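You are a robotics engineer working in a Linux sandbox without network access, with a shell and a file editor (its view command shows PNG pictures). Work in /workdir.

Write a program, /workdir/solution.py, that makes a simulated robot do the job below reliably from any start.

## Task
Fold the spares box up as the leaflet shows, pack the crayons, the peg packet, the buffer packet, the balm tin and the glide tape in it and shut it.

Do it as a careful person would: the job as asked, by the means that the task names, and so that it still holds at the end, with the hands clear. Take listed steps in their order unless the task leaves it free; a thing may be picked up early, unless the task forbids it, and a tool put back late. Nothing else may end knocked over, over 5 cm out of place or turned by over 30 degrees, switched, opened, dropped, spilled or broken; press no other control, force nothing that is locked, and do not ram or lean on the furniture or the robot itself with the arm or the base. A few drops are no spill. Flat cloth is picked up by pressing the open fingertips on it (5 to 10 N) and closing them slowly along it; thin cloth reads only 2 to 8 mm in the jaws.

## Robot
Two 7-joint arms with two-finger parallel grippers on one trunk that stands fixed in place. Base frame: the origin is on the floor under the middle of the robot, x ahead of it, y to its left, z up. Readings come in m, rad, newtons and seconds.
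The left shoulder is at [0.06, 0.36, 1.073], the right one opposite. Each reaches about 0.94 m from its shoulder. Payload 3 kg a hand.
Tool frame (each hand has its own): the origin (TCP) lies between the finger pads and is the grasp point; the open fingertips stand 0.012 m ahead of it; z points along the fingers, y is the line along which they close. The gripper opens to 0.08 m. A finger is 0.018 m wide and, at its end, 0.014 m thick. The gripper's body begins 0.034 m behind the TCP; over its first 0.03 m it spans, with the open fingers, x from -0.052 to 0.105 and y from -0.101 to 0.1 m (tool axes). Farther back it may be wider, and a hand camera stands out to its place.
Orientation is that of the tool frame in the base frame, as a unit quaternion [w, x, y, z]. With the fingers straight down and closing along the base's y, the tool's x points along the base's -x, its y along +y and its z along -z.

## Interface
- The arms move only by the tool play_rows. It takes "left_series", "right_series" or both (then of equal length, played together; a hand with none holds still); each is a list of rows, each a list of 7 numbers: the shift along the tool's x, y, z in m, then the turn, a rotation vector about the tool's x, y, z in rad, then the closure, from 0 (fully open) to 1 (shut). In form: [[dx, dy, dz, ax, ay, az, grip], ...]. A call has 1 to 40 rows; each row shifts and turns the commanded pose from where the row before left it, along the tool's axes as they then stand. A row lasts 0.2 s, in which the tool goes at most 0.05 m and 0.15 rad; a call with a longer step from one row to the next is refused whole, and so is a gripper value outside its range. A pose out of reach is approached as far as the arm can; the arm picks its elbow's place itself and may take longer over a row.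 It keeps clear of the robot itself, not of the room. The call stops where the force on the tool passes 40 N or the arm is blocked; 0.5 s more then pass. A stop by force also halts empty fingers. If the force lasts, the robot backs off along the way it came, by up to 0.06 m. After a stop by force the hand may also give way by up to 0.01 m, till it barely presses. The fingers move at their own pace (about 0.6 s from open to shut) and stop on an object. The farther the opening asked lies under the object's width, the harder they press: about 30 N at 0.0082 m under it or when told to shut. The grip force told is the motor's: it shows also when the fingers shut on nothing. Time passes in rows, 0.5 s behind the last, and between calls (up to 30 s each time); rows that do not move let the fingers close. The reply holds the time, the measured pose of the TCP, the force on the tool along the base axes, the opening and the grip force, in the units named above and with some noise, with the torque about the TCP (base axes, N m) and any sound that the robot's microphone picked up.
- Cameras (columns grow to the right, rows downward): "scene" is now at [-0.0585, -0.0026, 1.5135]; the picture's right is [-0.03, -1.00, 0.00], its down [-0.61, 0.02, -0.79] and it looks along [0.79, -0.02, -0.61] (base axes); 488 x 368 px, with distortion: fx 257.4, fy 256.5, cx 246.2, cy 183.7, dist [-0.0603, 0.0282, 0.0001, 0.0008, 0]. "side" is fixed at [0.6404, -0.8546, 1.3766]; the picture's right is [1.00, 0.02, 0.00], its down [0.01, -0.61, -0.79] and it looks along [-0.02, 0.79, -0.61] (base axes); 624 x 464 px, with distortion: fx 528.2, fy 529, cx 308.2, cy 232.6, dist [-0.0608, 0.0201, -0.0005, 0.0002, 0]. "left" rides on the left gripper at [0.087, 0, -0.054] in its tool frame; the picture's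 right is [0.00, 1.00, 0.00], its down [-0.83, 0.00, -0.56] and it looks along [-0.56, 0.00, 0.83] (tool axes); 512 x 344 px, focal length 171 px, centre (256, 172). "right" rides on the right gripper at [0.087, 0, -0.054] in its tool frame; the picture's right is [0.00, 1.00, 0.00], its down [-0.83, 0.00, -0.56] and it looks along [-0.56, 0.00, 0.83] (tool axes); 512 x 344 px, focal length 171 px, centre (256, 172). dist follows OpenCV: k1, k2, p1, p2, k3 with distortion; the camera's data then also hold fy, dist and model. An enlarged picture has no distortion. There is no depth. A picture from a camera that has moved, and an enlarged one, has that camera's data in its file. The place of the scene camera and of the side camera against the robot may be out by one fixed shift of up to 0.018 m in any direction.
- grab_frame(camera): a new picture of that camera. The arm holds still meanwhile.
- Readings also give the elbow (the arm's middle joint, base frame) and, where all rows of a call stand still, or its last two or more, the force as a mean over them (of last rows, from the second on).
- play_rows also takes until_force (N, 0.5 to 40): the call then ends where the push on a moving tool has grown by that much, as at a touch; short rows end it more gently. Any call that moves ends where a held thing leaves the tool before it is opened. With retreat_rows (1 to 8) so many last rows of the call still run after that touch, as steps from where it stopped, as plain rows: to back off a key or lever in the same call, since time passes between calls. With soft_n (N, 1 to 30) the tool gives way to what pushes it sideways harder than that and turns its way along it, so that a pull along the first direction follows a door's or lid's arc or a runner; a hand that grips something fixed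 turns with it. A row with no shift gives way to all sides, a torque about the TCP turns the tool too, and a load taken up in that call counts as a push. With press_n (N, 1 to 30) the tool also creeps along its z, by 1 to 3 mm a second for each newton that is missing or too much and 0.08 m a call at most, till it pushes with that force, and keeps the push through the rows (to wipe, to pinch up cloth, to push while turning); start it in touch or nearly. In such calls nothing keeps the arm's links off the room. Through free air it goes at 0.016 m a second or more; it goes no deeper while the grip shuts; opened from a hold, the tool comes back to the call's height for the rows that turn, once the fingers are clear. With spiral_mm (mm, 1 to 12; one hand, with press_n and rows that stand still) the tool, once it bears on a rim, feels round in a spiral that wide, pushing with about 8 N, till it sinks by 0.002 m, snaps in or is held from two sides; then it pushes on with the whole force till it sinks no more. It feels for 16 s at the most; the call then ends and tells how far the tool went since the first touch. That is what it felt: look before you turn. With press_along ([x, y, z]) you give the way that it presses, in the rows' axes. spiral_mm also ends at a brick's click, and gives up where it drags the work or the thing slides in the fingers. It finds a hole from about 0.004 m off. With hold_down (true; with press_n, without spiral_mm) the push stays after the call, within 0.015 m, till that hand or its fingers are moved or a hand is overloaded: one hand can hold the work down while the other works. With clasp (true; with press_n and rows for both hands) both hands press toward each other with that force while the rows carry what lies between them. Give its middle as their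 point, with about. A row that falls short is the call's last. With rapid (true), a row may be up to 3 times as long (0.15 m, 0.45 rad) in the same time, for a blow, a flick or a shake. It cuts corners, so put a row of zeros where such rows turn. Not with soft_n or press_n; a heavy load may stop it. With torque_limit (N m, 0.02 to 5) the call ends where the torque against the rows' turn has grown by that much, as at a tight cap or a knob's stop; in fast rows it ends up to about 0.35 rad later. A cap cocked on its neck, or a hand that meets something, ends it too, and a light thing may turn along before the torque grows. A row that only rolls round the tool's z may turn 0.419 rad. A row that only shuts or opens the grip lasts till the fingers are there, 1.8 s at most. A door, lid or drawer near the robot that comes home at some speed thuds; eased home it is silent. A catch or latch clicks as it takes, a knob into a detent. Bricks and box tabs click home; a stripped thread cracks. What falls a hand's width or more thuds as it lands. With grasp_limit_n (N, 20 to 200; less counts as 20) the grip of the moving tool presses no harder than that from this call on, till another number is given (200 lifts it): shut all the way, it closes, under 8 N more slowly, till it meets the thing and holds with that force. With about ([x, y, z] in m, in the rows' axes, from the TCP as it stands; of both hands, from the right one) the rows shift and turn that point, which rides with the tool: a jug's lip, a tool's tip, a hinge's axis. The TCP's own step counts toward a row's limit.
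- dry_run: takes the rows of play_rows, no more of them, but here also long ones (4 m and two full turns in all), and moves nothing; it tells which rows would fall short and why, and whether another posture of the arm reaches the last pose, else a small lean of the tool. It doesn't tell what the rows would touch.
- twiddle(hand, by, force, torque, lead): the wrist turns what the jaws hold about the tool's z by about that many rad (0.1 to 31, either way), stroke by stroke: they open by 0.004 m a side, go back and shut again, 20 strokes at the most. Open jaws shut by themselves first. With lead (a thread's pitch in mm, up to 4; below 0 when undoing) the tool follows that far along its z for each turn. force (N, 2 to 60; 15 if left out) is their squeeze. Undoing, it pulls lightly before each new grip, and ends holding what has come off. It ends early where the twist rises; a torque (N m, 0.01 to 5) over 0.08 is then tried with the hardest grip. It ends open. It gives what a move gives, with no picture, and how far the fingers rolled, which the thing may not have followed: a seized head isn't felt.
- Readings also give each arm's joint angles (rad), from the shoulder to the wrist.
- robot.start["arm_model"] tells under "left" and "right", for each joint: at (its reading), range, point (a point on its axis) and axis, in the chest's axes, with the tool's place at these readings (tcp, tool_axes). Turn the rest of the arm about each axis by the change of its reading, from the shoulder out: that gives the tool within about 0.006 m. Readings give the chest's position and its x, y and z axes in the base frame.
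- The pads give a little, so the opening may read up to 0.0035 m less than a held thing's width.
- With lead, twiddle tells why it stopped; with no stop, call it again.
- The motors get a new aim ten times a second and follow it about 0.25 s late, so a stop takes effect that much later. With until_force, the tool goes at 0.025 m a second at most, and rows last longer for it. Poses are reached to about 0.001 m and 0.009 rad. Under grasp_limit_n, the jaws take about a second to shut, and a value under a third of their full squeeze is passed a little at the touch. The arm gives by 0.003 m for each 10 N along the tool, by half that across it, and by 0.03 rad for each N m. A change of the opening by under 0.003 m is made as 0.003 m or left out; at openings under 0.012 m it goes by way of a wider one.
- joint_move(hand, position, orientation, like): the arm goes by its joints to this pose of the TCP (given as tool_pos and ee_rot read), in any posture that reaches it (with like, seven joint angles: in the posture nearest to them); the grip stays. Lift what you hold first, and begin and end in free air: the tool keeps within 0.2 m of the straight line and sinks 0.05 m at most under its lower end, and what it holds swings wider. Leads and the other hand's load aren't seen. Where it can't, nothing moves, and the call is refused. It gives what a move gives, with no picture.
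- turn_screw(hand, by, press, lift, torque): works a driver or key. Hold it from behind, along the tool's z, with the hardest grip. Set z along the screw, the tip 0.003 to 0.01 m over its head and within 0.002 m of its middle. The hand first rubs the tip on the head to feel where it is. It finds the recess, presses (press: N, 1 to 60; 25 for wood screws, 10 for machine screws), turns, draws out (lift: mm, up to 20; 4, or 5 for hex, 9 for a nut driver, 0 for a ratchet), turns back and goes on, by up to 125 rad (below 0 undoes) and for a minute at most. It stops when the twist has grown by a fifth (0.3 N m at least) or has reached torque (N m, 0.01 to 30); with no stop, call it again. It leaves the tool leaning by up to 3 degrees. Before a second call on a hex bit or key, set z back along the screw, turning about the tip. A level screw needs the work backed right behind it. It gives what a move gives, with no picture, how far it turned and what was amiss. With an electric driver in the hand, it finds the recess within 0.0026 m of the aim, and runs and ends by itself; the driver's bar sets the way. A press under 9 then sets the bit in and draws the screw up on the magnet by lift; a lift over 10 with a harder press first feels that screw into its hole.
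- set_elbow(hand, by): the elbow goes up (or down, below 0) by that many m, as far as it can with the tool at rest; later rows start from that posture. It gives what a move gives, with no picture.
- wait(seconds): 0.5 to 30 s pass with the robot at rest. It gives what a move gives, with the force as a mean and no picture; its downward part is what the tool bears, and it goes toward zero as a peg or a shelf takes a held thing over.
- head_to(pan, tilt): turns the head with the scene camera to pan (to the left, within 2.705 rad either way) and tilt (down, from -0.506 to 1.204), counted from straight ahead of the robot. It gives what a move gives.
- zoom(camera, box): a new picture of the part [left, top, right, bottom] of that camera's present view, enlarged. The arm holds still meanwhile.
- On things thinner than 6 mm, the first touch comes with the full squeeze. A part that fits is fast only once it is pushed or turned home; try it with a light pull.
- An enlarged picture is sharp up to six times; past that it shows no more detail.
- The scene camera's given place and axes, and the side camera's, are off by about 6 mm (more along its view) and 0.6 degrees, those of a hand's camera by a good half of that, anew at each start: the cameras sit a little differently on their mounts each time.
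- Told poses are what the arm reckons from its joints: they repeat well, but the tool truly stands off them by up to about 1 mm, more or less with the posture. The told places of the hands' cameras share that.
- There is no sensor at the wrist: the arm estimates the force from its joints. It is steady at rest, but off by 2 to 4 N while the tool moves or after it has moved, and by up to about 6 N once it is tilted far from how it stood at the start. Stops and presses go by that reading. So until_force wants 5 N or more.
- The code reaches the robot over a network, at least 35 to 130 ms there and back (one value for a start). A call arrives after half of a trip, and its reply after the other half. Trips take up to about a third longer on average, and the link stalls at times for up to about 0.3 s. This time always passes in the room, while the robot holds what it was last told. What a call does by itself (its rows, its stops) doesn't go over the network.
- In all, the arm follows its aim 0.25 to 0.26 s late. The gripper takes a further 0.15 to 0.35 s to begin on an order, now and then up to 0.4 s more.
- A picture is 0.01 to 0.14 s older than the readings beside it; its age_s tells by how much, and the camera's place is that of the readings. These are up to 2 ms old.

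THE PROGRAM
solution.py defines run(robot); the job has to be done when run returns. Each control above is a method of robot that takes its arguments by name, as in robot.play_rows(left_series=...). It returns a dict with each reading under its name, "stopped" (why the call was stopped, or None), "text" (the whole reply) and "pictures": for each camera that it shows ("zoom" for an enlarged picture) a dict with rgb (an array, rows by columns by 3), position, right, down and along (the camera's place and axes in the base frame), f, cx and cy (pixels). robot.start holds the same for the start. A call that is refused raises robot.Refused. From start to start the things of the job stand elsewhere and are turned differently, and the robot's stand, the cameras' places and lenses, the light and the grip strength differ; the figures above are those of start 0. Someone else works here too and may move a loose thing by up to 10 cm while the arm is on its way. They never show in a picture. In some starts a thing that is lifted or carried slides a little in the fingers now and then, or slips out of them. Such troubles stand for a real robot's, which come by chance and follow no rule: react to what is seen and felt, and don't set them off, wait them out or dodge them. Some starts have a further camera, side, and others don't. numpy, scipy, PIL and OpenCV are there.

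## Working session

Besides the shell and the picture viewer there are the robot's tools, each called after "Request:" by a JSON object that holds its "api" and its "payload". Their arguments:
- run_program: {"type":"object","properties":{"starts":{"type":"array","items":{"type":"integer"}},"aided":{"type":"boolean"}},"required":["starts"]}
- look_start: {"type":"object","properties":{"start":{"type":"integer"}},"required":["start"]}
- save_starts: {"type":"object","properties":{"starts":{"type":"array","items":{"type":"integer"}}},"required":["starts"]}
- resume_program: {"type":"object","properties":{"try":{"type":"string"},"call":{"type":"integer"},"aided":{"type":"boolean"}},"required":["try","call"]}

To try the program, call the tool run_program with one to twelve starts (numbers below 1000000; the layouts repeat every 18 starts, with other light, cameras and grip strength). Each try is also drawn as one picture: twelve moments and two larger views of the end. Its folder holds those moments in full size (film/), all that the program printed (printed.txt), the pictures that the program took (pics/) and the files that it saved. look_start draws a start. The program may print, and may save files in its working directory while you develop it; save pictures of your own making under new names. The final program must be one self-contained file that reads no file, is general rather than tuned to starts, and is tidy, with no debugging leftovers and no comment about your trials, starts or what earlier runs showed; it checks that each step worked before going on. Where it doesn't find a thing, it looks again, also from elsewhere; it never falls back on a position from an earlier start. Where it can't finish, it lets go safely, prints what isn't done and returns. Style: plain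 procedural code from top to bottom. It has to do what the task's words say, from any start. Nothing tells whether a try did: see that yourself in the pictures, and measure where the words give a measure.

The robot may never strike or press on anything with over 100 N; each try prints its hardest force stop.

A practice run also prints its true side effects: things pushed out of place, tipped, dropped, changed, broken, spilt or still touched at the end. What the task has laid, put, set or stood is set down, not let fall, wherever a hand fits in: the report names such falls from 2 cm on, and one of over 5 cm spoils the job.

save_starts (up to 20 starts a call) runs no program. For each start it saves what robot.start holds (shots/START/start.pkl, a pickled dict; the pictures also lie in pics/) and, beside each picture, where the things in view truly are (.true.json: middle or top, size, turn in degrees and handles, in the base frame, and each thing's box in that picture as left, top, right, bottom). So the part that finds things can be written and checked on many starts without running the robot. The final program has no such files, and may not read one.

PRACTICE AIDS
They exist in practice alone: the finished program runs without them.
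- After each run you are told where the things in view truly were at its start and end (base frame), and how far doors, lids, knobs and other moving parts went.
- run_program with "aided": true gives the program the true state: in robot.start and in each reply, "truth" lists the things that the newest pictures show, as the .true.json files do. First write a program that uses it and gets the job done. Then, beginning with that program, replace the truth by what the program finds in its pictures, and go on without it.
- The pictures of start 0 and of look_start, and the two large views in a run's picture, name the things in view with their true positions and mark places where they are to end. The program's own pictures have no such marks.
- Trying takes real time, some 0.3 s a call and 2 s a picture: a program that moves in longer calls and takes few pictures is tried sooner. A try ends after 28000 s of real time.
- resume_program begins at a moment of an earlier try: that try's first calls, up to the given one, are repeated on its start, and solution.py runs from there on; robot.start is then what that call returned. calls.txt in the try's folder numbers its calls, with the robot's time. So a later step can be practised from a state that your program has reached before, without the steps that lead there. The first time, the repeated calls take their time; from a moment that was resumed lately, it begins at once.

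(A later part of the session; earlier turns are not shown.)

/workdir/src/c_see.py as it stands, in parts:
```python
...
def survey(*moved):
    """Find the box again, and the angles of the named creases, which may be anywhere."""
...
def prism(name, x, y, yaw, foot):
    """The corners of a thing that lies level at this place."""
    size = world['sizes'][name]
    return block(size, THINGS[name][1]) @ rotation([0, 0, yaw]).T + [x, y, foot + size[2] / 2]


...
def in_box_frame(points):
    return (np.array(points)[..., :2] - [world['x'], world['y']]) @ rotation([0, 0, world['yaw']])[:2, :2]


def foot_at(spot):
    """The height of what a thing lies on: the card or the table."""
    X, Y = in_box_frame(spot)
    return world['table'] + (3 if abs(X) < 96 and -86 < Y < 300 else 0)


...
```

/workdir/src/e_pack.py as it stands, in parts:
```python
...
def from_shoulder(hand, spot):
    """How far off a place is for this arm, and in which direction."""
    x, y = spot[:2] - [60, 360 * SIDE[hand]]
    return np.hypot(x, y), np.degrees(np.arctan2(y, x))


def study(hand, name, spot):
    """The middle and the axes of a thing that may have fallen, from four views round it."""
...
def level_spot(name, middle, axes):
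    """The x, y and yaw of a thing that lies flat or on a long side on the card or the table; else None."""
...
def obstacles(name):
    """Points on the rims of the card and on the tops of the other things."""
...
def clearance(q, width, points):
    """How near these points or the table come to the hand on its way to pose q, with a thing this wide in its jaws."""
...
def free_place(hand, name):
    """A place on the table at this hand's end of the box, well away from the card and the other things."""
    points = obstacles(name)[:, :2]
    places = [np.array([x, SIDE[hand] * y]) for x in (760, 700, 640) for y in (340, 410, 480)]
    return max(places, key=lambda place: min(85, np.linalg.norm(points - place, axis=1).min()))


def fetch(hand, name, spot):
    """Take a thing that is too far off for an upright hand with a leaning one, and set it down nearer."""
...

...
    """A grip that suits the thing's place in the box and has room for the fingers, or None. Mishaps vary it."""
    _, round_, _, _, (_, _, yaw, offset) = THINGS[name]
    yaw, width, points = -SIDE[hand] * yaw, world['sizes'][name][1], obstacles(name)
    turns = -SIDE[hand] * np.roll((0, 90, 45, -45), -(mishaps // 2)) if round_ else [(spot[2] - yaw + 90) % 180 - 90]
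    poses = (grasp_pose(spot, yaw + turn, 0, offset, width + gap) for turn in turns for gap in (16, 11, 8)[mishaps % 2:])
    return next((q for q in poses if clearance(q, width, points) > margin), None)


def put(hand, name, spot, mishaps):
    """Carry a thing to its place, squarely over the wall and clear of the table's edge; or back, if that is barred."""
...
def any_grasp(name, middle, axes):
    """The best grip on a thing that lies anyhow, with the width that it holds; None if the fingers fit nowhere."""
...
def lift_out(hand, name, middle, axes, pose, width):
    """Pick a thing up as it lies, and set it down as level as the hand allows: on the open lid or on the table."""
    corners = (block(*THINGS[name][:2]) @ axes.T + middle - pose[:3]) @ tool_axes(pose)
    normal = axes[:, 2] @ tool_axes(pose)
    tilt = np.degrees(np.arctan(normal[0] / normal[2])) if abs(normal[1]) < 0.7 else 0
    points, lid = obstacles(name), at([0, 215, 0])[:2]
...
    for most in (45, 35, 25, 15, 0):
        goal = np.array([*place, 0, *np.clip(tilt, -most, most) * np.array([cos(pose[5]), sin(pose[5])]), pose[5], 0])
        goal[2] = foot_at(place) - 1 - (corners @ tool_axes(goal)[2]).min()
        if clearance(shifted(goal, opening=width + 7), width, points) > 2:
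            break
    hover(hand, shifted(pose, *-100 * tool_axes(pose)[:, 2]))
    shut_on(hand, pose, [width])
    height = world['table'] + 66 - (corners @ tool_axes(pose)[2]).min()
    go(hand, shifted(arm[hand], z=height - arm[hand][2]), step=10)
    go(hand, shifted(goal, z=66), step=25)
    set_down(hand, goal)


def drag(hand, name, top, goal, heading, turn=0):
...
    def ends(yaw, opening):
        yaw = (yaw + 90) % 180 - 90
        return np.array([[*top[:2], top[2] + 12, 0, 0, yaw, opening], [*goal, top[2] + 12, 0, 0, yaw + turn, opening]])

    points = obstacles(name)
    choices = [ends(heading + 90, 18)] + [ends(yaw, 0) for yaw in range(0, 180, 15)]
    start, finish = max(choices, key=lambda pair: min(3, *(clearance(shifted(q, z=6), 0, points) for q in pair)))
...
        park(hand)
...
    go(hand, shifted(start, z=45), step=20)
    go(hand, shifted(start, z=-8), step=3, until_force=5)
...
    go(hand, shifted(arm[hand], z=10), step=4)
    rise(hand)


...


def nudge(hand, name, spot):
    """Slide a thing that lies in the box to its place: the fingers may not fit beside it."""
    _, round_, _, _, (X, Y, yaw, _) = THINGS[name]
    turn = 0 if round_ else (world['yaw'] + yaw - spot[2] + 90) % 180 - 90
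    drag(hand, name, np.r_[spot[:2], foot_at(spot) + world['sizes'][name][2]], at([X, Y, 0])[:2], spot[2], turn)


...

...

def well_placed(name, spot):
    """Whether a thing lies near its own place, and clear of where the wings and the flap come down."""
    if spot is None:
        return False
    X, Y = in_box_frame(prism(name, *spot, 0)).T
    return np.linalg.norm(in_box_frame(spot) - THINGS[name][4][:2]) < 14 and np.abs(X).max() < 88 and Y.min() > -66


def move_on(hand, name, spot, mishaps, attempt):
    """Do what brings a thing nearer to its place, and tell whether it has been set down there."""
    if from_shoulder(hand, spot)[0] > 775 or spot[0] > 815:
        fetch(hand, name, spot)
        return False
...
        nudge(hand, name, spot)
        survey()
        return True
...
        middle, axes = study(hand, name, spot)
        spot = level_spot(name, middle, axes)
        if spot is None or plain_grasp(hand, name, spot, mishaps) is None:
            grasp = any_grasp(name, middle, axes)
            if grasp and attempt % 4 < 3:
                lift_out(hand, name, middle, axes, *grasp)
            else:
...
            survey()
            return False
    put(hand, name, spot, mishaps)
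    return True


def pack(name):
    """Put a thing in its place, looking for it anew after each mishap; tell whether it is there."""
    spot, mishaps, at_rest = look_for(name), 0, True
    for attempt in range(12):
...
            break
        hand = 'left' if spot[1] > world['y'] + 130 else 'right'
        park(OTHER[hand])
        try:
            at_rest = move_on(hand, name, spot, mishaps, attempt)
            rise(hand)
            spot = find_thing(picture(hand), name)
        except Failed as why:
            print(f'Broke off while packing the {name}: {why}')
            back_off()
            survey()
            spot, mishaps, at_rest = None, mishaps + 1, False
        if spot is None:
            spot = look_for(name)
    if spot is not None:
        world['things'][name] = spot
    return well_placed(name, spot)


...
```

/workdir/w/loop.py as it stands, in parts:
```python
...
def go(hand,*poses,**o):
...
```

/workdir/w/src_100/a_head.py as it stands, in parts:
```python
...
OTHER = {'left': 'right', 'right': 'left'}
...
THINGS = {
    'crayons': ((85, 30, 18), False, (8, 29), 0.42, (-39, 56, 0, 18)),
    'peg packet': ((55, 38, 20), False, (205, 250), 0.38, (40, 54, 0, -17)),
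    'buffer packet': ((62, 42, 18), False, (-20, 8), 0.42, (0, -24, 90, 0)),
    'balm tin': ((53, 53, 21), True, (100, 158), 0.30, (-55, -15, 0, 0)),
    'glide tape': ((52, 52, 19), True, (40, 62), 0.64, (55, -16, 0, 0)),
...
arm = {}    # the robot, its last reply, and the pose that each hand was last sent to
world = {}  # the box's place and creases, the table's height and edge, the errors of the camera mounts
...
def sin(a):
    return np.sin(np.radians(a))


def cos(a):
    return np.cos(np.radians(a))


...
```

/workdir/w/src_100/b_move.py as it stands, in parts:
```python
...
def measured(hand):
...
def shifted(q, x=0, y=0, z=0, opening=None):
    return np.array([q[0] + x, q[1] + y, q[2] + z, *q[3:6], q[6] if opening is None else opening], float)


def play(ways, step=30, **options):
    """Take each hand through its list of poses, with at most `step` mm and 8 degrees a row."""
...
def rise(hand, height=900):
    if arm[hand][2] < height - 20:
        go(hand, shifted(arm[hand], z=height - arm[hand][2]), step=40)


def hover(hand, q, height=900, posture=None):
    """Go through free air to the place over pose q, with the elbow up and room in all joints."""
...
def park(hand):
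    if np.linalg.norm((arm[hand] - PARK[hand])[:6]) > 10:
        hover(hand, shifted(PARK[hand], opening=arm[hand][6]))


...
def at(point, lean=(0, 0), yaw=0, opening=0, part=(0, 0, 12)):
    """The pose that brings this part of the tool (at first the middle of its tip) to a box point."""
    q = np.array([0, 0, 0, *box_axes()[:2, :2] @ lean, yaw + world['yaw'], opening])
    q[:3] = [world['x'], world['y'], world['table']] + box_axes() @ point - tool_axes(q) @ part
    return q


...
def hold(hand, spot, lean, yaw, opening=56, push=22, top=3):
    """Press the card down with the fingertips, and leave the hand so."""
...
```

Request:
{"api": "resume_program", "payload": {"try": "097_start28", "call": 394, "aided": true}}

```text
start 28: the program ran to its end; ended at 2345 s after 978 calls; force stops 1, the hardest at 40 N; side effects: balm tin was let fall 4 cm into its place; picture: runs/107_start28/film.png
truly, at the start (base frame, m): spares box middle [0.7, -0.141, 0.741], turned 13.0 degrees; crayons middle [0.633, 0.312, 0.749], turned -14.0 degrees; spares box inside top [0.7, -0.139, 0.743], turned 13.0 degrees; peg packet middle [0.859, 0.352, 0.75], turned -85.0 degrees; buffer packet middle [0.643, -0.421, 0.749], turned -119.0 degrees; balm tin middle [0.728, -0.405, 0.75], turned -76.0 degrees; glide tape middle [0.911, -0.278, 0.749], turned -112.0 degrees; spares box left lid wing middle [0.541, 0.051, 0.741], turned to 0.0 degrees (shut 90.0, open 0.0); spares box left front ear middle [0.606, -0.278, 0.741], turned to -0.0 degrees (shut 90.0, open 0.0); spares box left back ear middle [0.556, -0.059, 0.741], turned to 0.0 degrees (shut 90.0, open 0.0); spares box lid middle [0.651, 0.073, 0.741], turned to 0.0 degrees (shut 90.0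, open 0.0); spares box lid flap middle [0.628, 0.173, 0.741], turned to 0.0 degrees (shut 90.0, open 0.0); spares box left side middle [0.581, -0.168, 0.741], turned to 0.0 degrees (shut 90.0, open 0.0); spares box wall top middle [0.731, -0.279, 0.741], turned to -0.0 degrees (shut 90.0, open 0.0); spares box front wall middle [0.725, -0.25, 0.741], turned to -0.0 degrees (shut 90.0, open 0.0); spares box inner wall middle [0.738, -0.306, 0.741], turned to -0.0 degrees (shut 90.0, open 0.0)
truly, at the end (base frame, m): spares box middle [0.57, -0.122, 0.741], turned 3.0 degrees; crayons middle [0.529, -0.07, 0.752], turned 3.0 degrees; spares box inside top [0.57, -0.121, 0.743], turned 3.0 degrees; peg packet middle [0.607, -0.068, 0.753], turned 2.0 degrees; buffer packet middle [0.562, -0.144, 0.752], turned -101.0 degrees; balm tin middle [0.631, -0.123, 0.753], turned 59.0 degrees; glide tape middle [0.588, -0.275, 0.749], turned 106.0 degrees; spares box wall top middle [0.574, -0.206, 0.793], turned to 80.2 degrees (shut 90.0, open 0.0); spares box front wall middle [0.574, -0.209, 0.767], turned to 89.5 degrees (shut 90.0, open 0.0); spares box inner wall middle [0.574, -0.202, 0.769], turned to 98.8 degrees (shut 90.0, open 0.0); spares box lid flap middle [0.556, 0.185, 0.761], turned to 69.7 degrees (shut 90.0, open 0.0); spares box left front ear middle [0.507, -0.209, 0.766], turned to 89.6 degrees (shut 90.0, open 0.0); spares box right side middle [0.666, -0.118, 0.767], turned to 91.3 degrees (shut 90.0, open 0.0); spares box left lid wing middle [0.469, 0.096, 0.761], turned to 92.7 degrees (shut 90.0, open 0.0); spares box lid middle [0.56, 0.097, 0.742], turned to -0.0 degrees (shut 90.0, open 0.0); spares box left side middle [0.474, -0.127, 0.767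], turned to 91.4 degrees (shut 90.0, open 0.0)
truly, parts that move: spares box left lid wing turns from 90 (shut) to 0 (open) degrees: 0 at the start, 0 to 92.7 on the way, 92.7 at the end; spares box left front ear turns from 90 (shut) to 0 (open) degrees: -0 at the start, -0 to 89.6 on the way, 89.6 at the end; spares box left back ear turns from 90 (shut) to 0 (open) degrees: 0 at the start, 0 to 85.9 on the way, 85.8 at the end; spares box lid turns from 90 (shut) to 0 (open) degrees: 0 at the start, 0 to 0.1 on the way, -0 at the end; spares box lid flap turns from 90 (shut) to 0 (open) degrees: 0 at the start, 0 to 71.7 on the way, 69.7 at the end; spares box left side turns from 90 (shut) to 0 (open) degrees: 0 at the start, 0 to 91.4 on the way, 91.4 at the end; spares box wall top turns from 90 (shut) to 0 (open) degrees: -0 at the start, -0 to 80.2 on the way, 80.2 at the end; spares box front wall turns from 90 (shut) to 0 (open) degrees: -0 at the start, -0 to 89.5 on the way, 89.5 at the end
Broke off while packing the crayons: test drop
Broke off while packing the crayons: the box is not where it was
Broke off while packing the peg packet: test drop
Broke off while packing the buffer packet: test drop
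Broke off while packing the balm tin: test drop
Broke off while packing the glide tape: it is not where it was seen
Broke off while packing the glide tape: test drop
Broke off while packing the glide tape: something is in the way of setting it down
Broke off while packing the glide tape: something is in the way of setting it down
Broke off while packing the glide tape: something is in the way of setting it down
Broke off while packing the glide tape: something is in the way of setting it down
Broke off while packing the glide tape: something is in the way of setting it down
Broke off while packing the glide tape: something is in the way of setting it down
Broke off while packing the glide tape: something is in the way of setting it down
Broke off while packing the glide tape: something is in the way of setting it down
Broke off while packing the glide tape: something is in the way of setting it down
```

```bash
cd /workdir && ./Q
```

```text
== runs/107_start28
DO put #397 left crayons 
DROP at [ 18.5 321.7]
STUDY #429 crayons [ 0.5 347.4] z9 tilt 180 | 2 err [0.2 0.3 0.1] spot [0.6 1.1] 1.86
DO drag_free #429 left crayons 
PRINT Broke off while packing the crayons: the box is not where it was
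STUDY #449 crayons [ 0.4 347.3] z9 tilt 180 | 2 err [0.1 0.3 0.1] spot [0.5 1.3] 1.87
DO drag_free #449 left crayons 
STUDY #473 crayons [ 0.6 377.1] z9 tilt 180 | 1 err [ 0.3 0.5 -0.2] spot [1. 1.4] 1.81
DO put #473 left crayons 
PACKED crayons True [-39.4 55.5] 180
DO fetch #495 left peg packet 
DO put #509 left peg packet 
DROP at [ 18.1 309.8]
STUDY #541 peg packet [ 36.3 249.3] z13 tilt 180 | 1 err [-0.2 1. 0.5] spot [-0.3 0.6] 1.94
DO put #541 left peg packet 
PACKED peg packet True [39.5 54. ] 180
DO put #563 right buffer packet 
DROP at [ 35. -56.]
STUDY #598 buffer packet [ 32.9 -50.5] z33 tilt 50 | 50 err [-0.2 -0.6 0.3] spot [ 3. -2.9] 2.21
DO lift_out #598 right buffer packet [ 604.8 -173.6 782.3 0.3 0. -87.4 58. ]
STUDY #628 buffer packet [ -1.2 219.9] z12 tilt 0 | 2 err [-0.3 1. 1.2] spot [-0.7 1. ] 2.24
DO put #628 left buffer packet 
PACKED buffer packet True [ 0.7 -24.4] 0
DO put #650 right balm tin 
DROP at [ 35. -65.]
STUDY #683 balm tin [ 49.5 -23.7] z13 tilt 180 | 0 err [ 0. -0.5 -0.5] spot [-0.5 -0.9] 1.87
DO drag_free #683 right balm tin 
STUDY #707 balm tin [57.6 2.9] z13 tilt 180 | 0 err [-0.2 0.2 -0.5] spot [-0.5 -0.1] 2.02
DO drag_free #707 right balm tin 
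STUDY #733 balm tin [ 57.4 -23.3] z13 tilt 180 | 0 err [-0.8 -0.3 -0.5] spot [-0.8 -0.4] 1.94
DO drag_free #733 right balm tin 
STUDY #757 balm tin [65.8 3.5] z13 tilt 180 | 0 err [-0.5 -0.2 -0.5] spot [-0.7 -0.3] 2.07
DO drag_free #757 right balm tin 
STUDY #783 balm tin [ 57.5 -24.1] z13 tilt 180 | 0 err [-0.7 -0.3 -0.5] spot [-1.1 -0.5] 1.92
DO drag_free #783 right balm tin 
STUDY #807 balm tin [66.7 2.5] z13 tilt 180 | 0 err [ 0.3 -0.2 -0.5] spot [ 0.2 -0.2] 2.06
DO drag_free #807 right balm tin 
STUDY #833 balm tin [ 58.5 -25.1] z13 tilt 180 | 0 err [-0.4 -0.1 -0.5] spot [-0.7 -0.4] 1.92
DO drag_free #833 right balm tin 
STUDY #857 balm tin [52.4 -2.5] z13 tilt 180 | 0 err [-0.1 -0.2 -0.4] spot [-0.3 -0.5] 1.97
DO drag_free #857 right balm tin 
STUDY #883 balm tin [ 58.2 -30.4] z13 tilt 180 | 0 err [-0.2 0.3 -0.5] spot [-0.4 -0.3] 1.90
DO drag_free #883 right balm tin 
STUDY #907 balm tin [59.2 -3.2] z13 tilt 180 | 0 err [-0.2 -0.5 -0.5] spot [-0.3 -0.7] 1.97
DO drag_free #907 right balm tin 
STUDY #933 balm tin [ 58.4 -29.9] z13 tilt 180 | 0 err [-0.1 -0.3 -0.5] spot [-0.3 -0.4] 1.88
DO drag_free #933 right balm tin 
PACKED balm tin False [60.4 -3.3] 180
DO fetch #951 right glide tape 
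PRINT Broke off while packing the glide tape: it is not where it was seen
DO fetch #964 right glide tape 
STUDY #987 glide tape [ 186.3 -224.3] z9 tilt 0 | 2 err [-1.7 -0.5 2.2] spot [-1.2 -1.2] 1.99
DO put #987 right glide tape 
DROP at [ 35. -95.]
STUDY #1020 glide tape [ 35.1 -155.4] z9 tilt 180 | 1 err [-0.7 0.1 1.8] spot [-1.6 -0.5] 2.05
DO put #1020 right glide tape 
PRINT Broke off while packing the glide tape: something is in the way of setting it down
STUDY #1060 glide tape [ 32.2 -155.3] z10 tilt 180 | 1 err [-2.1 -0.1 1. ] spot [-2.7 -0.9] 2.06
DO put #1060 right glide tape 
PRINT Broke off while packing the glide tape: something is in the way of setting it down
STUDY #1100 glide tape [ 27.5 -153. ] z10 tilt 180 | 1 err [-0.4 -1. 0.9] spot [-1.1 -1.9] 2.06
DO put #1100 right glide tape 
PRINT Broke off while packing the glide tape: something is in the way of setting it down
STUDY #1140 glide tape [ 25.3 -154.3] z9 tilt 180 | 1 err [-0.6 -0.1 1.7] spot [-1.8 -0.2] 2.05
DO put #1140 right glide tape 
PRINT Broke off while packing the glide tape: something is in the way of setting it down
STUDY #1180 glide tape [ 22.4 -153.8] z9 tilt 180 | 1 err [-0.6 0.1 1.4] spot [-1.4 0.2] 2.04
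DO put #1180 right glide tape 
PRINT Broke off while packing the glide tape: something is in the way of setting it down
STUDY #1220 glide tape [ 20.3 -153.4] z9 tilt 180 | 1 err [-1. -0.8 1.7] spot [-1.9 -1.4] 2.05
DO put #1220 right glide tape 
PRINT Broke off while packing the glide tape: something is in the way of setting it down
STUDY #1260 glide tape [ 18.3 -155. ] z9 tilt 180 | 1 err [-1. -0.3 1.5] spot [-1.9 -0.8] 2.04
DO put #1260 right glide tape 
PRINT Broke off while packing the glide tape: something is in the way of setting it down
STUDY #1300 glide tape [ 15.2 -155.4] z9 tilt 180 | 1 err [-1.4 0.2 1.4] spot [-2.3 0.1] 2.03
DO put #1300 right glide tape 
PRINT Broke off while packing the glide tape: something is in the way of setting it down
STUDY #1340 glide tape [ 12.4 -154.6] z9 tilt 180 | 1 err [-0.8 0.1 1.6] spot [-1.8 0.1] 2.04
DO put #1340 right glide tape 
PRINT Broke off while packing the glide tape: something is in the way of setting it down
PACKED glide tape False [ 10.6 -153.3] 180
```

```bash
cd /workdir && python3 - <<'E'
f='src/e_pack.py'
s=open(f).read()
i=s.index('def drag('); j=s.index('def off_place(')
s=s[:i]+'''def drag(hand, name, top, goal, heading, turn=0):
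    """Slide and turn a thing with the fingertips on this point of its top. On the card, the other hand holds the box."""
    def ends(yaw, opening):
        yaw = (yaw + 90) % 180 - 90
        return np.array([[*top[:2], top[2] + 12, 0, 0, yaw, opening], [*goal, top[2] + 12, 0, 0, yaw + turn, opening]])

    points = obstacles(name)
    choices = [ends(heading + 90, 18)] + [ends(yaw, 0) for yaw in range(0, 180, 15)]
    start, finish = max(choices, key=lambda pair: min(3, *(clearance(shifted(q, z=6), 0, points) for q in pair)))
    if foot_at(top) > world['table']:
        hand = 'left' if in_box_frame(top)[1] > 40 else 'right'
        park(hand)
        hold(*(('right', (0, -83), (0, 35), 90, 56, 22, 54) if hand == 'left' else ('left', (8, 235), (0, -15), -90)))
    holding = arm[OTHER[hand]].copy()
    hover(hand, start)
    go(hand, shifted(start, z=45), step=20)
    go(hand, shifted(start, z=-8), step=3, until_force=5)
    lower = measured(hand)[2] - 1 - start[2]
    play({hand: [shifted(start, z=lower)], OTHER[hand]: [holding]}, step=3)
    go(hand, shifted(finish, z=lower), step=4)
    go(hand, shifted(arm[hand], z=10), step=4)
    rise(hand)


def room_along(points, start, goal):
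    """The distances from a straight way to the nearest of these points that stand up, from its start to its goal."""
    standing = points[points[:, 2] > world['table'] + 12, None, :2]
    return np.linalg.norm(standing - np.linspace(start[:2], goal[:2], 12), axis=2).min(axis=0)


def nudge(hand, name, spot):
    """Slide a thing that lies in the box to its place: the fingers may not fit beside it."""
    _, round_, _, _, (X, Y, yaw, _) = THINGS[name]
    turn = 0 if round_ else (world['yaw'] + yaw - spot[2] + 90) % 180 - 90
    drag(hand, name, np.r_[spot[:2], foot_at(spot) + world['sizes'][name][2]], at([X, Y, 0])[:2], spot[2], turn)


def drag_free(hand, name, middle, axes, level):
    """Slide a thing to where the fingers have room, or else away from what it leans on; never toward the table's edge."""
    points, heading = obstacles(name), np.degrees(np.arctan2(axes[1, 0], axes[0, 0]))

    def merit(goal):
        room = room_along(points, middle, goal)
        if level and room.min() > min(room[0], world['sizes'][name][1] / 2) - 2:
            for margin in (7, 5, 3):
                if plain_grasp(hand, name, np.r_[goal, heading], 0, margin) is not None:
                    return 300 + 5 * margin - np.linalg.norm(goal - middle[:2])
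        return room[-1] + room.min()

    goals = [middle[:2] + far * np.array([cos(turn), sin(turn)]) for far in (5, 9, 14, 21, 30) for turn in range(0, 360, 15)]
    goal = max((goal for goal in goals if goal[0] > min(middle[0] - 3, world['edge'] + 40)), key=merit)
    top = middle[2] + (np.array(THINGS[name][0]) / 2 / np.maximum(np.abs(axes[2]), 0.01)).min()
    drag(hand, name, np.r_[middle[:2], top], goal, heading)


'''+s[j:]
s=s.replace("def plain_grasp(hand, name, spot, mishaps):","def plain_grasp(hand, name, spot, mishaps, margin=2):").replace("if clearance(q, width, points) > 2), None)","if clearance(q, width, points) > margin), None)")
s=s.replace("""    on_lid_free = np.linalg.norm(points[points[:, 2] > world['table'] + 12, :2] - lid, axis=1).min() > 70
    place = lid if abs(X) < 96 and -86 < Y < 305 and on_lid_free else free_place(hand, name)
""","""    place = lid if foot_at(middle) > world['table'] and room_along(points, lid, lid)[0] > 70 else free_place(hand, name)
""").replace("""    X, Y = in_box_frame(middle)
    points, lid""","    points, lid")
i=s.index('def off_place('); j=s.index('def pack(')
s=s[:i]+'''def well_placed(name, spot):
    """Whether a thing lies near its own place, and clear of where the wings and the flap come down."""
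    if spot is None:
        return False
    X, Y = in_box_frame(prism(name, *spot, 0)).T
    return np.linalg.norm(in_box_frame(spot) - THINGS[name][4][:2]) < 14 and np.abs(X).max() < 88 and Y.min() > -66


def move_on(hand, name, spot, mishaps, attempt):
    """Do what brings a thing nearer to its place, and tell whether it has been set down there."""
    if from_shoulder(hand, spot)[0] > 775 or spot[0] > 815:
        fetch(hand, name, spot)
        return False
    inside = (np.abs(in_box_frame(spot)) < 82).all()
    room = room_along(obstacles(name), spot, at([*THINGS[name][4][:2], 0]))
    if inside and not mishaps and attempt < 3 and room.min() > min(room[0], world['sizes'][name][1] / 2) - 5:
        nudge(hand, name, spot)
        survey()
        return True
    if inside or mishaps:
        middle, axes = study(hand, name, spot)
        spot = level_spot(name, middle, axes)
        if spot is None or plain_grasp(hand, name, spot, mishaps) is None:
            grasp = any_grasp(name, middle, axes)
            if grasp and attempt % 4 < 3:
                lift_out(hand, name, middle, axes, *grasp)
            else:
                drag_free(hand, name, middle, axes, spot is not None)
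            survey()
            return False
    put(hand, name, spot, mishaps)
    return True


'''+s[j:]
s=s.replace("if spot is None or well_placed(name, spot) and at_rest:","if spot is None or well_placed(name, spot) and at_rest or mishaps > 5:")
open(f,'w').write(s)
E
./L 3 097_start28
```

```text
097_start28 394
```

Request:
{"api": "resume_program", "payload": {"try": "097_start28", "call": 394, "aided": true}}

```text
start 28: the program ran to its end; ended at 1687 s after 578 calls; force stops 0; side effects: spares crayons was dropped, not set down; crayons was let fall 6 cm into its place; picture: runs/108_start28/film.png
truly, at the start (base frame, m): spares box middle [0.7, -0.141, 0.741], turned 13.0 degrees; crayons middle [0.633, 0.312, 0.749], turned -14.0 degrees; spares box inside top [0.7, -0.139, 0.743], turned 13.0 degrees; peg packet middle [0.859, 0.352, 0.75], turned -85.0 degrees; buffer packet middle [0.643, -0.421, 0.749], turned -119.0 degrees; balm tin middle [0.728, -0.405, 0.75], turned -76.0 degrees; glide tape middle [0.911, -0.278, 0.749], turned -112.0 degrees; spares box left lid wing middle [0.541, 0.051, 0.741], turned to 0.0 degrees (shut 90.0, open 0.0); spares box left front ear middle [0.606, -0.278, 0.741], turned to -0.0 degrees (shut 90.0, open 0.0); spares box left back ear middle [0.556, -0.059, 0.741], turned to 0.0 degrees (shut 90.0, open 0.0); spares box lid middle [0.651, 0.073, 0.741], turned to 0.0 degrees (shut 90.0, open 0.0); spares box lid flap middle [0.628, 0.173, 0.741], turned to 0.0 degrees (shut 90.0, open 0.0); spares box left side middle [0.581, -0.168, 0.741], turned to 0.0 degrees (shut 90.0, open 0.0); spares box wall top middle [0.731, -0.279, 0.741], turned to -0.0 degrees (shut 90.0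, open 0.0); spares box front wall middle [0.725, -0.25, 0.741], turned to -0.0 degrees (shut 90.0, open 0.0); spares box inner wall middle [0.738, -0.306, 0.741], turned to -0.0 degrees (shut 90.0, open 0.0)
truly, at the end (base frame, m): spares box middle [0.57, -0.123, 0.741], turned 3.0 degrees; crayons middle [0.558, 0.214, 0.755], turned 2.0 degrees; spares box inside top [0.57, -0.121, 0.743], turned 3.0 degrees; peg packet middle [0.606, -0.069, 0.753], turned 2.0 degrees; buffer packet middle [0.57, -0.148, 0.752], turned 93.0 degrees; balm tin middle [0.515, -0.142, 0.753], turned 57.0 degrees; glide tape middle [0.626, -0.136, 0.752], turned 27.0 degrees; spares box wall top middle [0.574, -0.206, 0.793], turned to 80.2 degrees (shut 90.0, open 0.0); spares box right side middle [0.665, -0.118, 0.767], turned to 91.3 degrees (shut 90.0, open 0.0); spares box inner wall middle [0.574, -0.203, 0.769], turned to 98.9 degrees (shut 90.0, open 0.0); spares box front wall middle [0.574, -0.21, 0.767], turned to 89.5 degrees (shut 90.0, open 0.0); spares box right back ear middle [0.633, -0.035, 0.766], turned to 86.1 degrees (shut 90.0, open 0.0); spares box left front ear middle [0.507, -0.21, 0.766], turned to 89.6 degrees (shut 90.0, open 0.0); spares box left side middle [0.474, -0.128, 0.767], turned to 91.4 degrees (shut 90.0, open 0.0); spares box left back ear middle [0.498, -0.041, 0.766], turned to 85.8 degrees (shut 90.0, open 0.0); spares box back wall middle [0.564, -0.011, 0.741], turned to 0.0 degrees (shut 90.0, open 0.0)
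truly, parts that move: spares box left lid wing turns from 90 (shut) to 0 (open) degrees: 0 at the start, 0 to 92.7 on the way, 92.7 at the end; spares box left front ear turns from 90 (shut) to 0 (open) degrees: -0 at the start, -0 to 89.6 on the way, 89.6 at the end; spares box left back ear turns from 90 (shut) to 0 (open) degrees: 0 at the start, 0 to 85.9 on the way, 85.8 at the end; spares box lid turns from 90 (shut) to 0 (open) degrees: 0 at the start, 0 to 0 on the way, -0 at the end; spares box lid flap turns from 90 (shut) to 0 (open) degrees: 0 at the start, 0 to 71.7 on the way, 69.7 at the end; spares box left side turns from 90 (shut) to 0 (open) degrees: 0 at the start, 0 to 91.4 on the way, 91.4 at the end; spares box wall top turns from 90 (shut) to 0 (open) degrees: -0 at the start, -0 to 80.2 on the way, 80.2 at the end; spares box front wall turns from 90 (shut) to 0 (open) degrees: -0 at the start, -0 to 89.5 on the way, 89.5 at the end
Broke off while packing the crayons: test drop
Broke off while packing the crayons: it is not where it was seen
Broke off while packing the crayons: it is not where it was seen
Broke off while packing the crayons: it is not where it was seen
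Broke off while packing the crayons: it is not where it was seen
Broke off while packing the crayons: it is not where it was seen
Broke off while packing the peg packet: test drop
Broke off while packing the buffer packet: the fingers have no room beside it
Broke off while packing the buffer packet: test drop
Broke off while packing the balm tin: test drop
Broke off while packing the glide tape: it is not where it was seen
Broke off while packing the glide tape: test drop
```

```bash
cd /workdir && ./Q; ./L 2 097_start28
```

```text
== runs/108_start28
DO put #397 left crayons 
DROP at [ 18.5 321.7]
STUDY #432 crayons [ 3. 337.3] z15 tilt 90 | 23 err [ 85.7 -623.8 2.7] spot [ 83.6 -623.2] 1.26
PRINT Broke off while packing the crayons: it is not where it was seen
STUDY #453 crayons [ 2.6 338.8] z15 tilt 90 | 23 err [ 85.8 -623.9 2.3] spot [ 84.1 -623.1] 1.26
PRINT Broke off while packing the crayons: it is not where it was seen
STUDY #474 crayons [ 3.2 338.6] z15 tilt 90 | 26 err [ 85.9 -623.9 2.3] spot [ 83.9 -623.4] 1.27
PRINT Broke off while packing the crayons: it is not where it was seen
STUDY #495 crayons [ 2.8 338.6] z15 tilt 90 | 21 err [ 85.7 -624.1 2.5] spot [ 83.8 -623.3] 1.27
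PRINT Broke off while packing the crayons: it is not where it was seen
STUDY #516 crayons [ 2.8 339.1] z15 tilt 90 | 25 err [ 85.9 -623.8 2.5] spot [ 83.9 -623.1] 1.26
PRINT Broke off while packing the crayons: it is not where it was seen
PACKED crayons False [ 2.7 338.6] 90
DO fetch #532 left peg packet 
DO put #548 left peg packet 
DROP at [ 18.1 309.8]
STUDY #580 peg packet [ 34.2 323.4] z49 tilt 33 | 31 err [-0.7 1.6 -0.7] spot [-15.6 2.7] 2.10
DO lift_out #580 left peg packet [589.5 196.9 800.8 0.1 0. -87.7 71. ]
STUDY #610 peg packet [210.7 465.4] z10 tilt 0 | 1 err [0.1 1. 0.6] spot [0.4 1.3] 2.11
DO put #610 left peg packet 
PACKED peg packet True [39.7 53.4] 0
DO put #632 right buffer packet 
PRINT Broke off while packing the buffer packet: the fingers have no room beside it
STUDY #648 buffer packet [ 60.1 -299.5] z9 tilt 0 | 1 err [-1. -0.8 0.2] spot [-1.5 -1.2] 1.99
DO drag_free #648 right buffer packet 
STUDY #672 buffer packet [ 39.6 -287.2] z9 tilt 0 | 0 err [-0.7 -0.1 -0.1] spot [-0.9 -0.4] 2.00
DO lift_out #672 right buffer packet [ 617.8 -408.2 757.9 0.1 0.2 -29.5 78. ]
STUDY #703 buffer packet [ 178.3 -365.6] z9 tilt 0 | 2 err [-0.5 -0.7 -0.1] spot [ 0.2 -1. ] 1.91
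DO put #703 right buffer packet 
DROP at [ 35. -56.]
STUDY #736 buffer packet [34.9 -6.1] z12 tilt 180 | 1 err [-0.1 0.5 2.1] spot [-0.8 0.7] 2.19
DO put #736 right buffer packet 
PACKED buffer packet True [ -0.9 -23.6] 180
DO put #758 right balm tin 
DROP at [ 35. -65.]
STUDY #790 balm tin [ 54.3 -25.6] z13 tilt 180 | 0 err [-0.8 -0.8 -0.5] spot [-1.3 -0.9] 1.93
DO drag_free #790 right balm tin 
STUDY #827 balm tin [ 62.8 -18. ] z13 tilt 180 | 0 err [ 0.2 -0.5 -0.5] spot [ 0.5 -0.4] 2.01
DO drag_free #827 right balm tin 
STUDY #862 balm tin [ 66.4 -16. ] z13 tilt 180 | 0 err [ 0.2 -0.4 -0.5] spot [ 0.2 -0.7] 2.01
DO put #862 right balm tin 
PACKED balm tin True [-55.7 -14.9] 180
DO fetch #884 right glide tape 
PRINT Broke off while packing the glide tape: it is not where it was seen
DO fetch #897 right glide tape 
STUDY #920 glide tape [ 186. -223.8] z9 tilt 0 | 1 err [-1.7 -0.7 2.2] spot [-1.2 -0.2] 1.98
DO put #920 right glide tape 
DROP at [ 35. -95.]
STUDY #953 glide tape [ 35.1 -153.8] z9 tilt 180 | 1 err [-0.7 -0.4 1.7] spot [-1.3 0.3] 2.05
DO put #953 right glide tape 
PACKED glide tape True [ 55.2 -15.6] 180
097_start28 394
```

Request:
{"api": "resume_program", "payload": {"try": "097_start28", "call": 394, "aided": true}}

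```text
start 28: the program ran to its end; ended at 1862 s after 684 calls; force stops 0; side effects: none; picture: runs/109_start28/film.png
truly, at the start (base frame, m): spares box middle [0.7, -0.141, 0.741], turned 13.0 degrees; crayons middle [0.633, 0.312, 0.749], turned -14.0 degrees; spares box inside top [0.7, -0.139, 0.743], turned 13.0 degrees; peg packet middle [0.859, 0.352, 0.75], turned -85.0 degrees; buffer packet middle [0.643, -0.421, 0.749], turned -119.0 degrees; balm tin middle [0.728, -0.405, 0.75], turned -76.0 degrees; glide tape middle [0.911, -0.278, 0.749], turned -112.0 degrees; spares box left lid wing middle [0.541, 0.051, 0.741], turned to 0.0 degrees (shut 90.0, open 0.0); spares box left front ear middle [0.606, -0.278, 0.741], turned to -0.0 degrees (shut 90.0, open 0.0); spares box left back ear middle [0.556, -0.059, 0.741], turned to 0.0 degrees (shut 90.0, open 0.0); spares box lid middle [0.651, 0.073, 0.741], turned to 0.0 degrees (shut 90.0, open 0.0); spares box lid flap middle [0.628, 0.173, 0.741], turned to 0.0 degrees (shut 90.0, open 0.0); spares box left side middle [0.581, -0.168, 0.741], turned to 0.0 degrees (shut 90.0, open 0.0); spares box wall top middle [0.731, -0.279, 0.741], turned to -0.0 degrees (shut 90.0, open 0.0); spares box front wall middle [0.725, -0.25, 0.741], turned to -0.0 degrees (shut 90.0, open 0.0); spares box inner wall middle [0.738, -0.306, 0.741], turned to -0.0 degrees (shut 90.0, open 0.0)
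truly, at the end (base frame, m): spares box middle [0.574, -0.102, 0.741], turned 7.0 degrees; crayons middle [0.529, -0.052, 0.758], turned 6.0 degrees; spares box inside top [0.574, -0.1, 0.743], turned 7.0 degrees; peg packet middle [0.607, -0.045, 0.753], turned 6.0 degrees; buffer packet middle [0.576, -0.127, 0.752], turned 97.0 degrees; balm tin middle [0.521, -0.125, 0.753], turned -5.0 degrees; glide tape middle [0.644, -0.134, 0.769], turned -2.0 degrees; spares box wall top middle [0.584, -0.185, 0.793], turned to 83.5 degrees (shut 90.0, open 0.0); spares box front wall middle [0.584, -0.188, 0.767], turned to 89.5 degrees (shut 90.0, open 0.0); spares box inner wall middle [0.583, -0.181, 0.768], turned to 95.6 degrees (shut 90.0, open 0.0); spares box lid flap middle [0.538, 0.204, 0.761], turned to 67.4 degrees (shut 90.0, open 0.0); spares box left front ear middle [0.518, -0.193, 0.766], turned to 89.6 degrees (shut 90.0, open 0.0); spares box right side middle [0.669, -0.091, 0.767], turned to 91.4 degrees (shut 90.0, open 0.0); spares box left lid wing middle [0.457, 0.108, 0.761], turned to 92.6 degrees (shut 90.0, open 0.0); spares box lid middle [0.548, 0.116, 0.741], turned to 0.0 degrees (shut 90.0, open 0.0); spares box right lid wing middle [0.638, 0.129, 0.761], turned to 94.0 degrees (shut 90.0, open 0.0)
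truly, parts that move: spares box left lid wing turns from 90 (shut) to 0 (open) degrees: 0 at the start, 0 to 92.7 on the way, 92.6 at the end; spares box left front ear turns from 90 (shut) to 0 (open) degrees: -0 at the start, -0 to 89.6 on the way, 89.6 at the end; spares box left back ear turns from 90 (shut) to 0 (open) degrees: 0 at the start, 0 to 85.9 on the way, 85.7 at the end; spares box lid turns from 90 (shut) to 0 (open) degrees: 0 at the start, 0 to 0 on the way, 0 at the end; spares box lid flap turns from 90 (shut) to 0 (open) degrees: 0 at the start, 0 to 71.7 on the way, 67.4 at the end; spares box left side turns from 90 (shut) to 0 (open) degrees: 0 at the start, 0 to 91.4 on the way, 91.4 at the end; spares box wall top turns from 90 (shut) to 0 (open) degrees: -0 at the start, -0 to 83.5 on the way, 83.5 at the end; spares box front wall turns from 90 (shut) to 0 (open) degrees: -0 at the start, -0 to 89.8 on the way, 89.5 at the end
Broke off while packing the crayons: test drop
Broke off while packing the peg packet: test drop
Broke off while packing the buffer packet: test drop
Broke off while packing the balm tin: test drop
Broke off while packing the glide tape: test drop
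```

```bash
cd /workdir && ./Q
```

```text
== runs/109_start28
DO put #397 left crayons 
DROP at [ 18. 306.6]
STUDY #429 crayons [ 0.9 332.8] z15 tilt 90 | 90 err [3.4 1.2 0.5] spot [ 3.4 -2.2] 1.50
DO drag_free #429 left crayons 
STUDY #453 crayons [ 9.2 360.3] z15 tilt 90 | 90 err [0. 0.6 0.8] spot [6.1 0.6] 1.70
DO put #453 left crayons 
PACKED crayons True [-38.3 56.1] 90
DO fetch #475 left peg packet 
DO put #489 left peg packet 
DROP at [ 18. 306.8]
STUDY #521 peg packet [ 34.6 259. ] z13 tilt 180 | 1 err [-0.4 1. 0.1] spot [-0.3 1. ] 1.95
DO put #521 left peg packet 
PACKED peg packet True [39.4 53.5] 180
DO put #543 right buffer packet 
DROP at [ 35. -53.1]
STUDY #576 buffer packet [33.9 -6.6] z12 tilt 180 | 2 err [-0.6 0.1 1.8] spot [-1.6 0.3] 2.24
DO put #576 right buffer packet 
PACKED buffer packet True [ 0. -25.1] 180
DO put #598 right balm tin 
DROP at [ 35. -95.]
STUDY #630 balm tin [ 34.7 -165.6] z10 tilt 180 | 0 err [-0.8 -0.8 -0.5] spot [-1.1 -1. ] 1.96
DO put #630 right balm tin 
PACKED balm tin True [-55.6 -14.4] 180
DO fetch #652 right glide tape 
DO put #666 right glide tape 
DROP at [ 35. -71.]
STUDY #704 glide tape [ 66.6 -48.7] z29 tilt 90 | 89 err [ 0.1 -0.4 2.2] spot [-2.2 -6.9] 2.13
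DO drag_free #704 right glide tape 
STUDY #741 glide tape [ 61.4 -44.2] z28 tilt 90 | 88 err [-0.5 -0.5 2.2] spot [-4.5 5.7] 2.16
DO drag_free #741 right glide tape 
STUDY #778 glide tape [ 61.4 -45. ] z28 tilt 90 | 89 err [-0.6 -0.3 2.5] spot [-4.1 5.8] 2.17
DO drag_free #778 right glide tape 
STUDY #821 glide tape [ 66.2 -46.4] z29 tilt 90 | 90 err [ 0. -0.5 1.7] spot [-2.5 -7.1] 2.12
DO drag_free #821 right glide tape 
STUDY #858 glide tape [ 60.6 -46.5] z29 tilt 90 | 89 err [-0.2 0.1 2.1] spot [-3.8 5.6] 2.15
DO drag_free #858 right glide tape 
STUDY #901 glide tape [ 66.9 -46.4] z29 tilt 90 | 90 err [-0.7 -0.2 1.4] spot [-3.4 -4. ] 2.14
DO drag_free #901 right glide tape 
STUDY #938 glide tape [ 62. -45.1] z29 tilt 90 | 88 err [-0.3 -0.5 1.8] spot [-3. 5.5] 2.13
DO drag_free #938 right glide tape 
STUDY #975 glide tape [ 66.7 -47.2] z29 tilt 90 | 89 err [-1. 0.1 2. ] spot [-4. 2.5] 2.06
DO drag_free #975 right glide tape 
STUDY #1012 glide tape [ 61.3 -45.7] z28 tilt 90 | 90 err [-0.4 -0.3 1.9] spot [-3.2 3.4] 2.12
DO drag_free #1012 right glide tape 
STUDY #1049 glide tape [ 58.5 -38.4] z29 tilt 90 | 90 err [-1. -0.3 1.7] spot [-4. 2.1] 2.14
DO drag_free #1049 right glide tape 
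PACKED glide tape False [ 65.4 -39.9] 90
```

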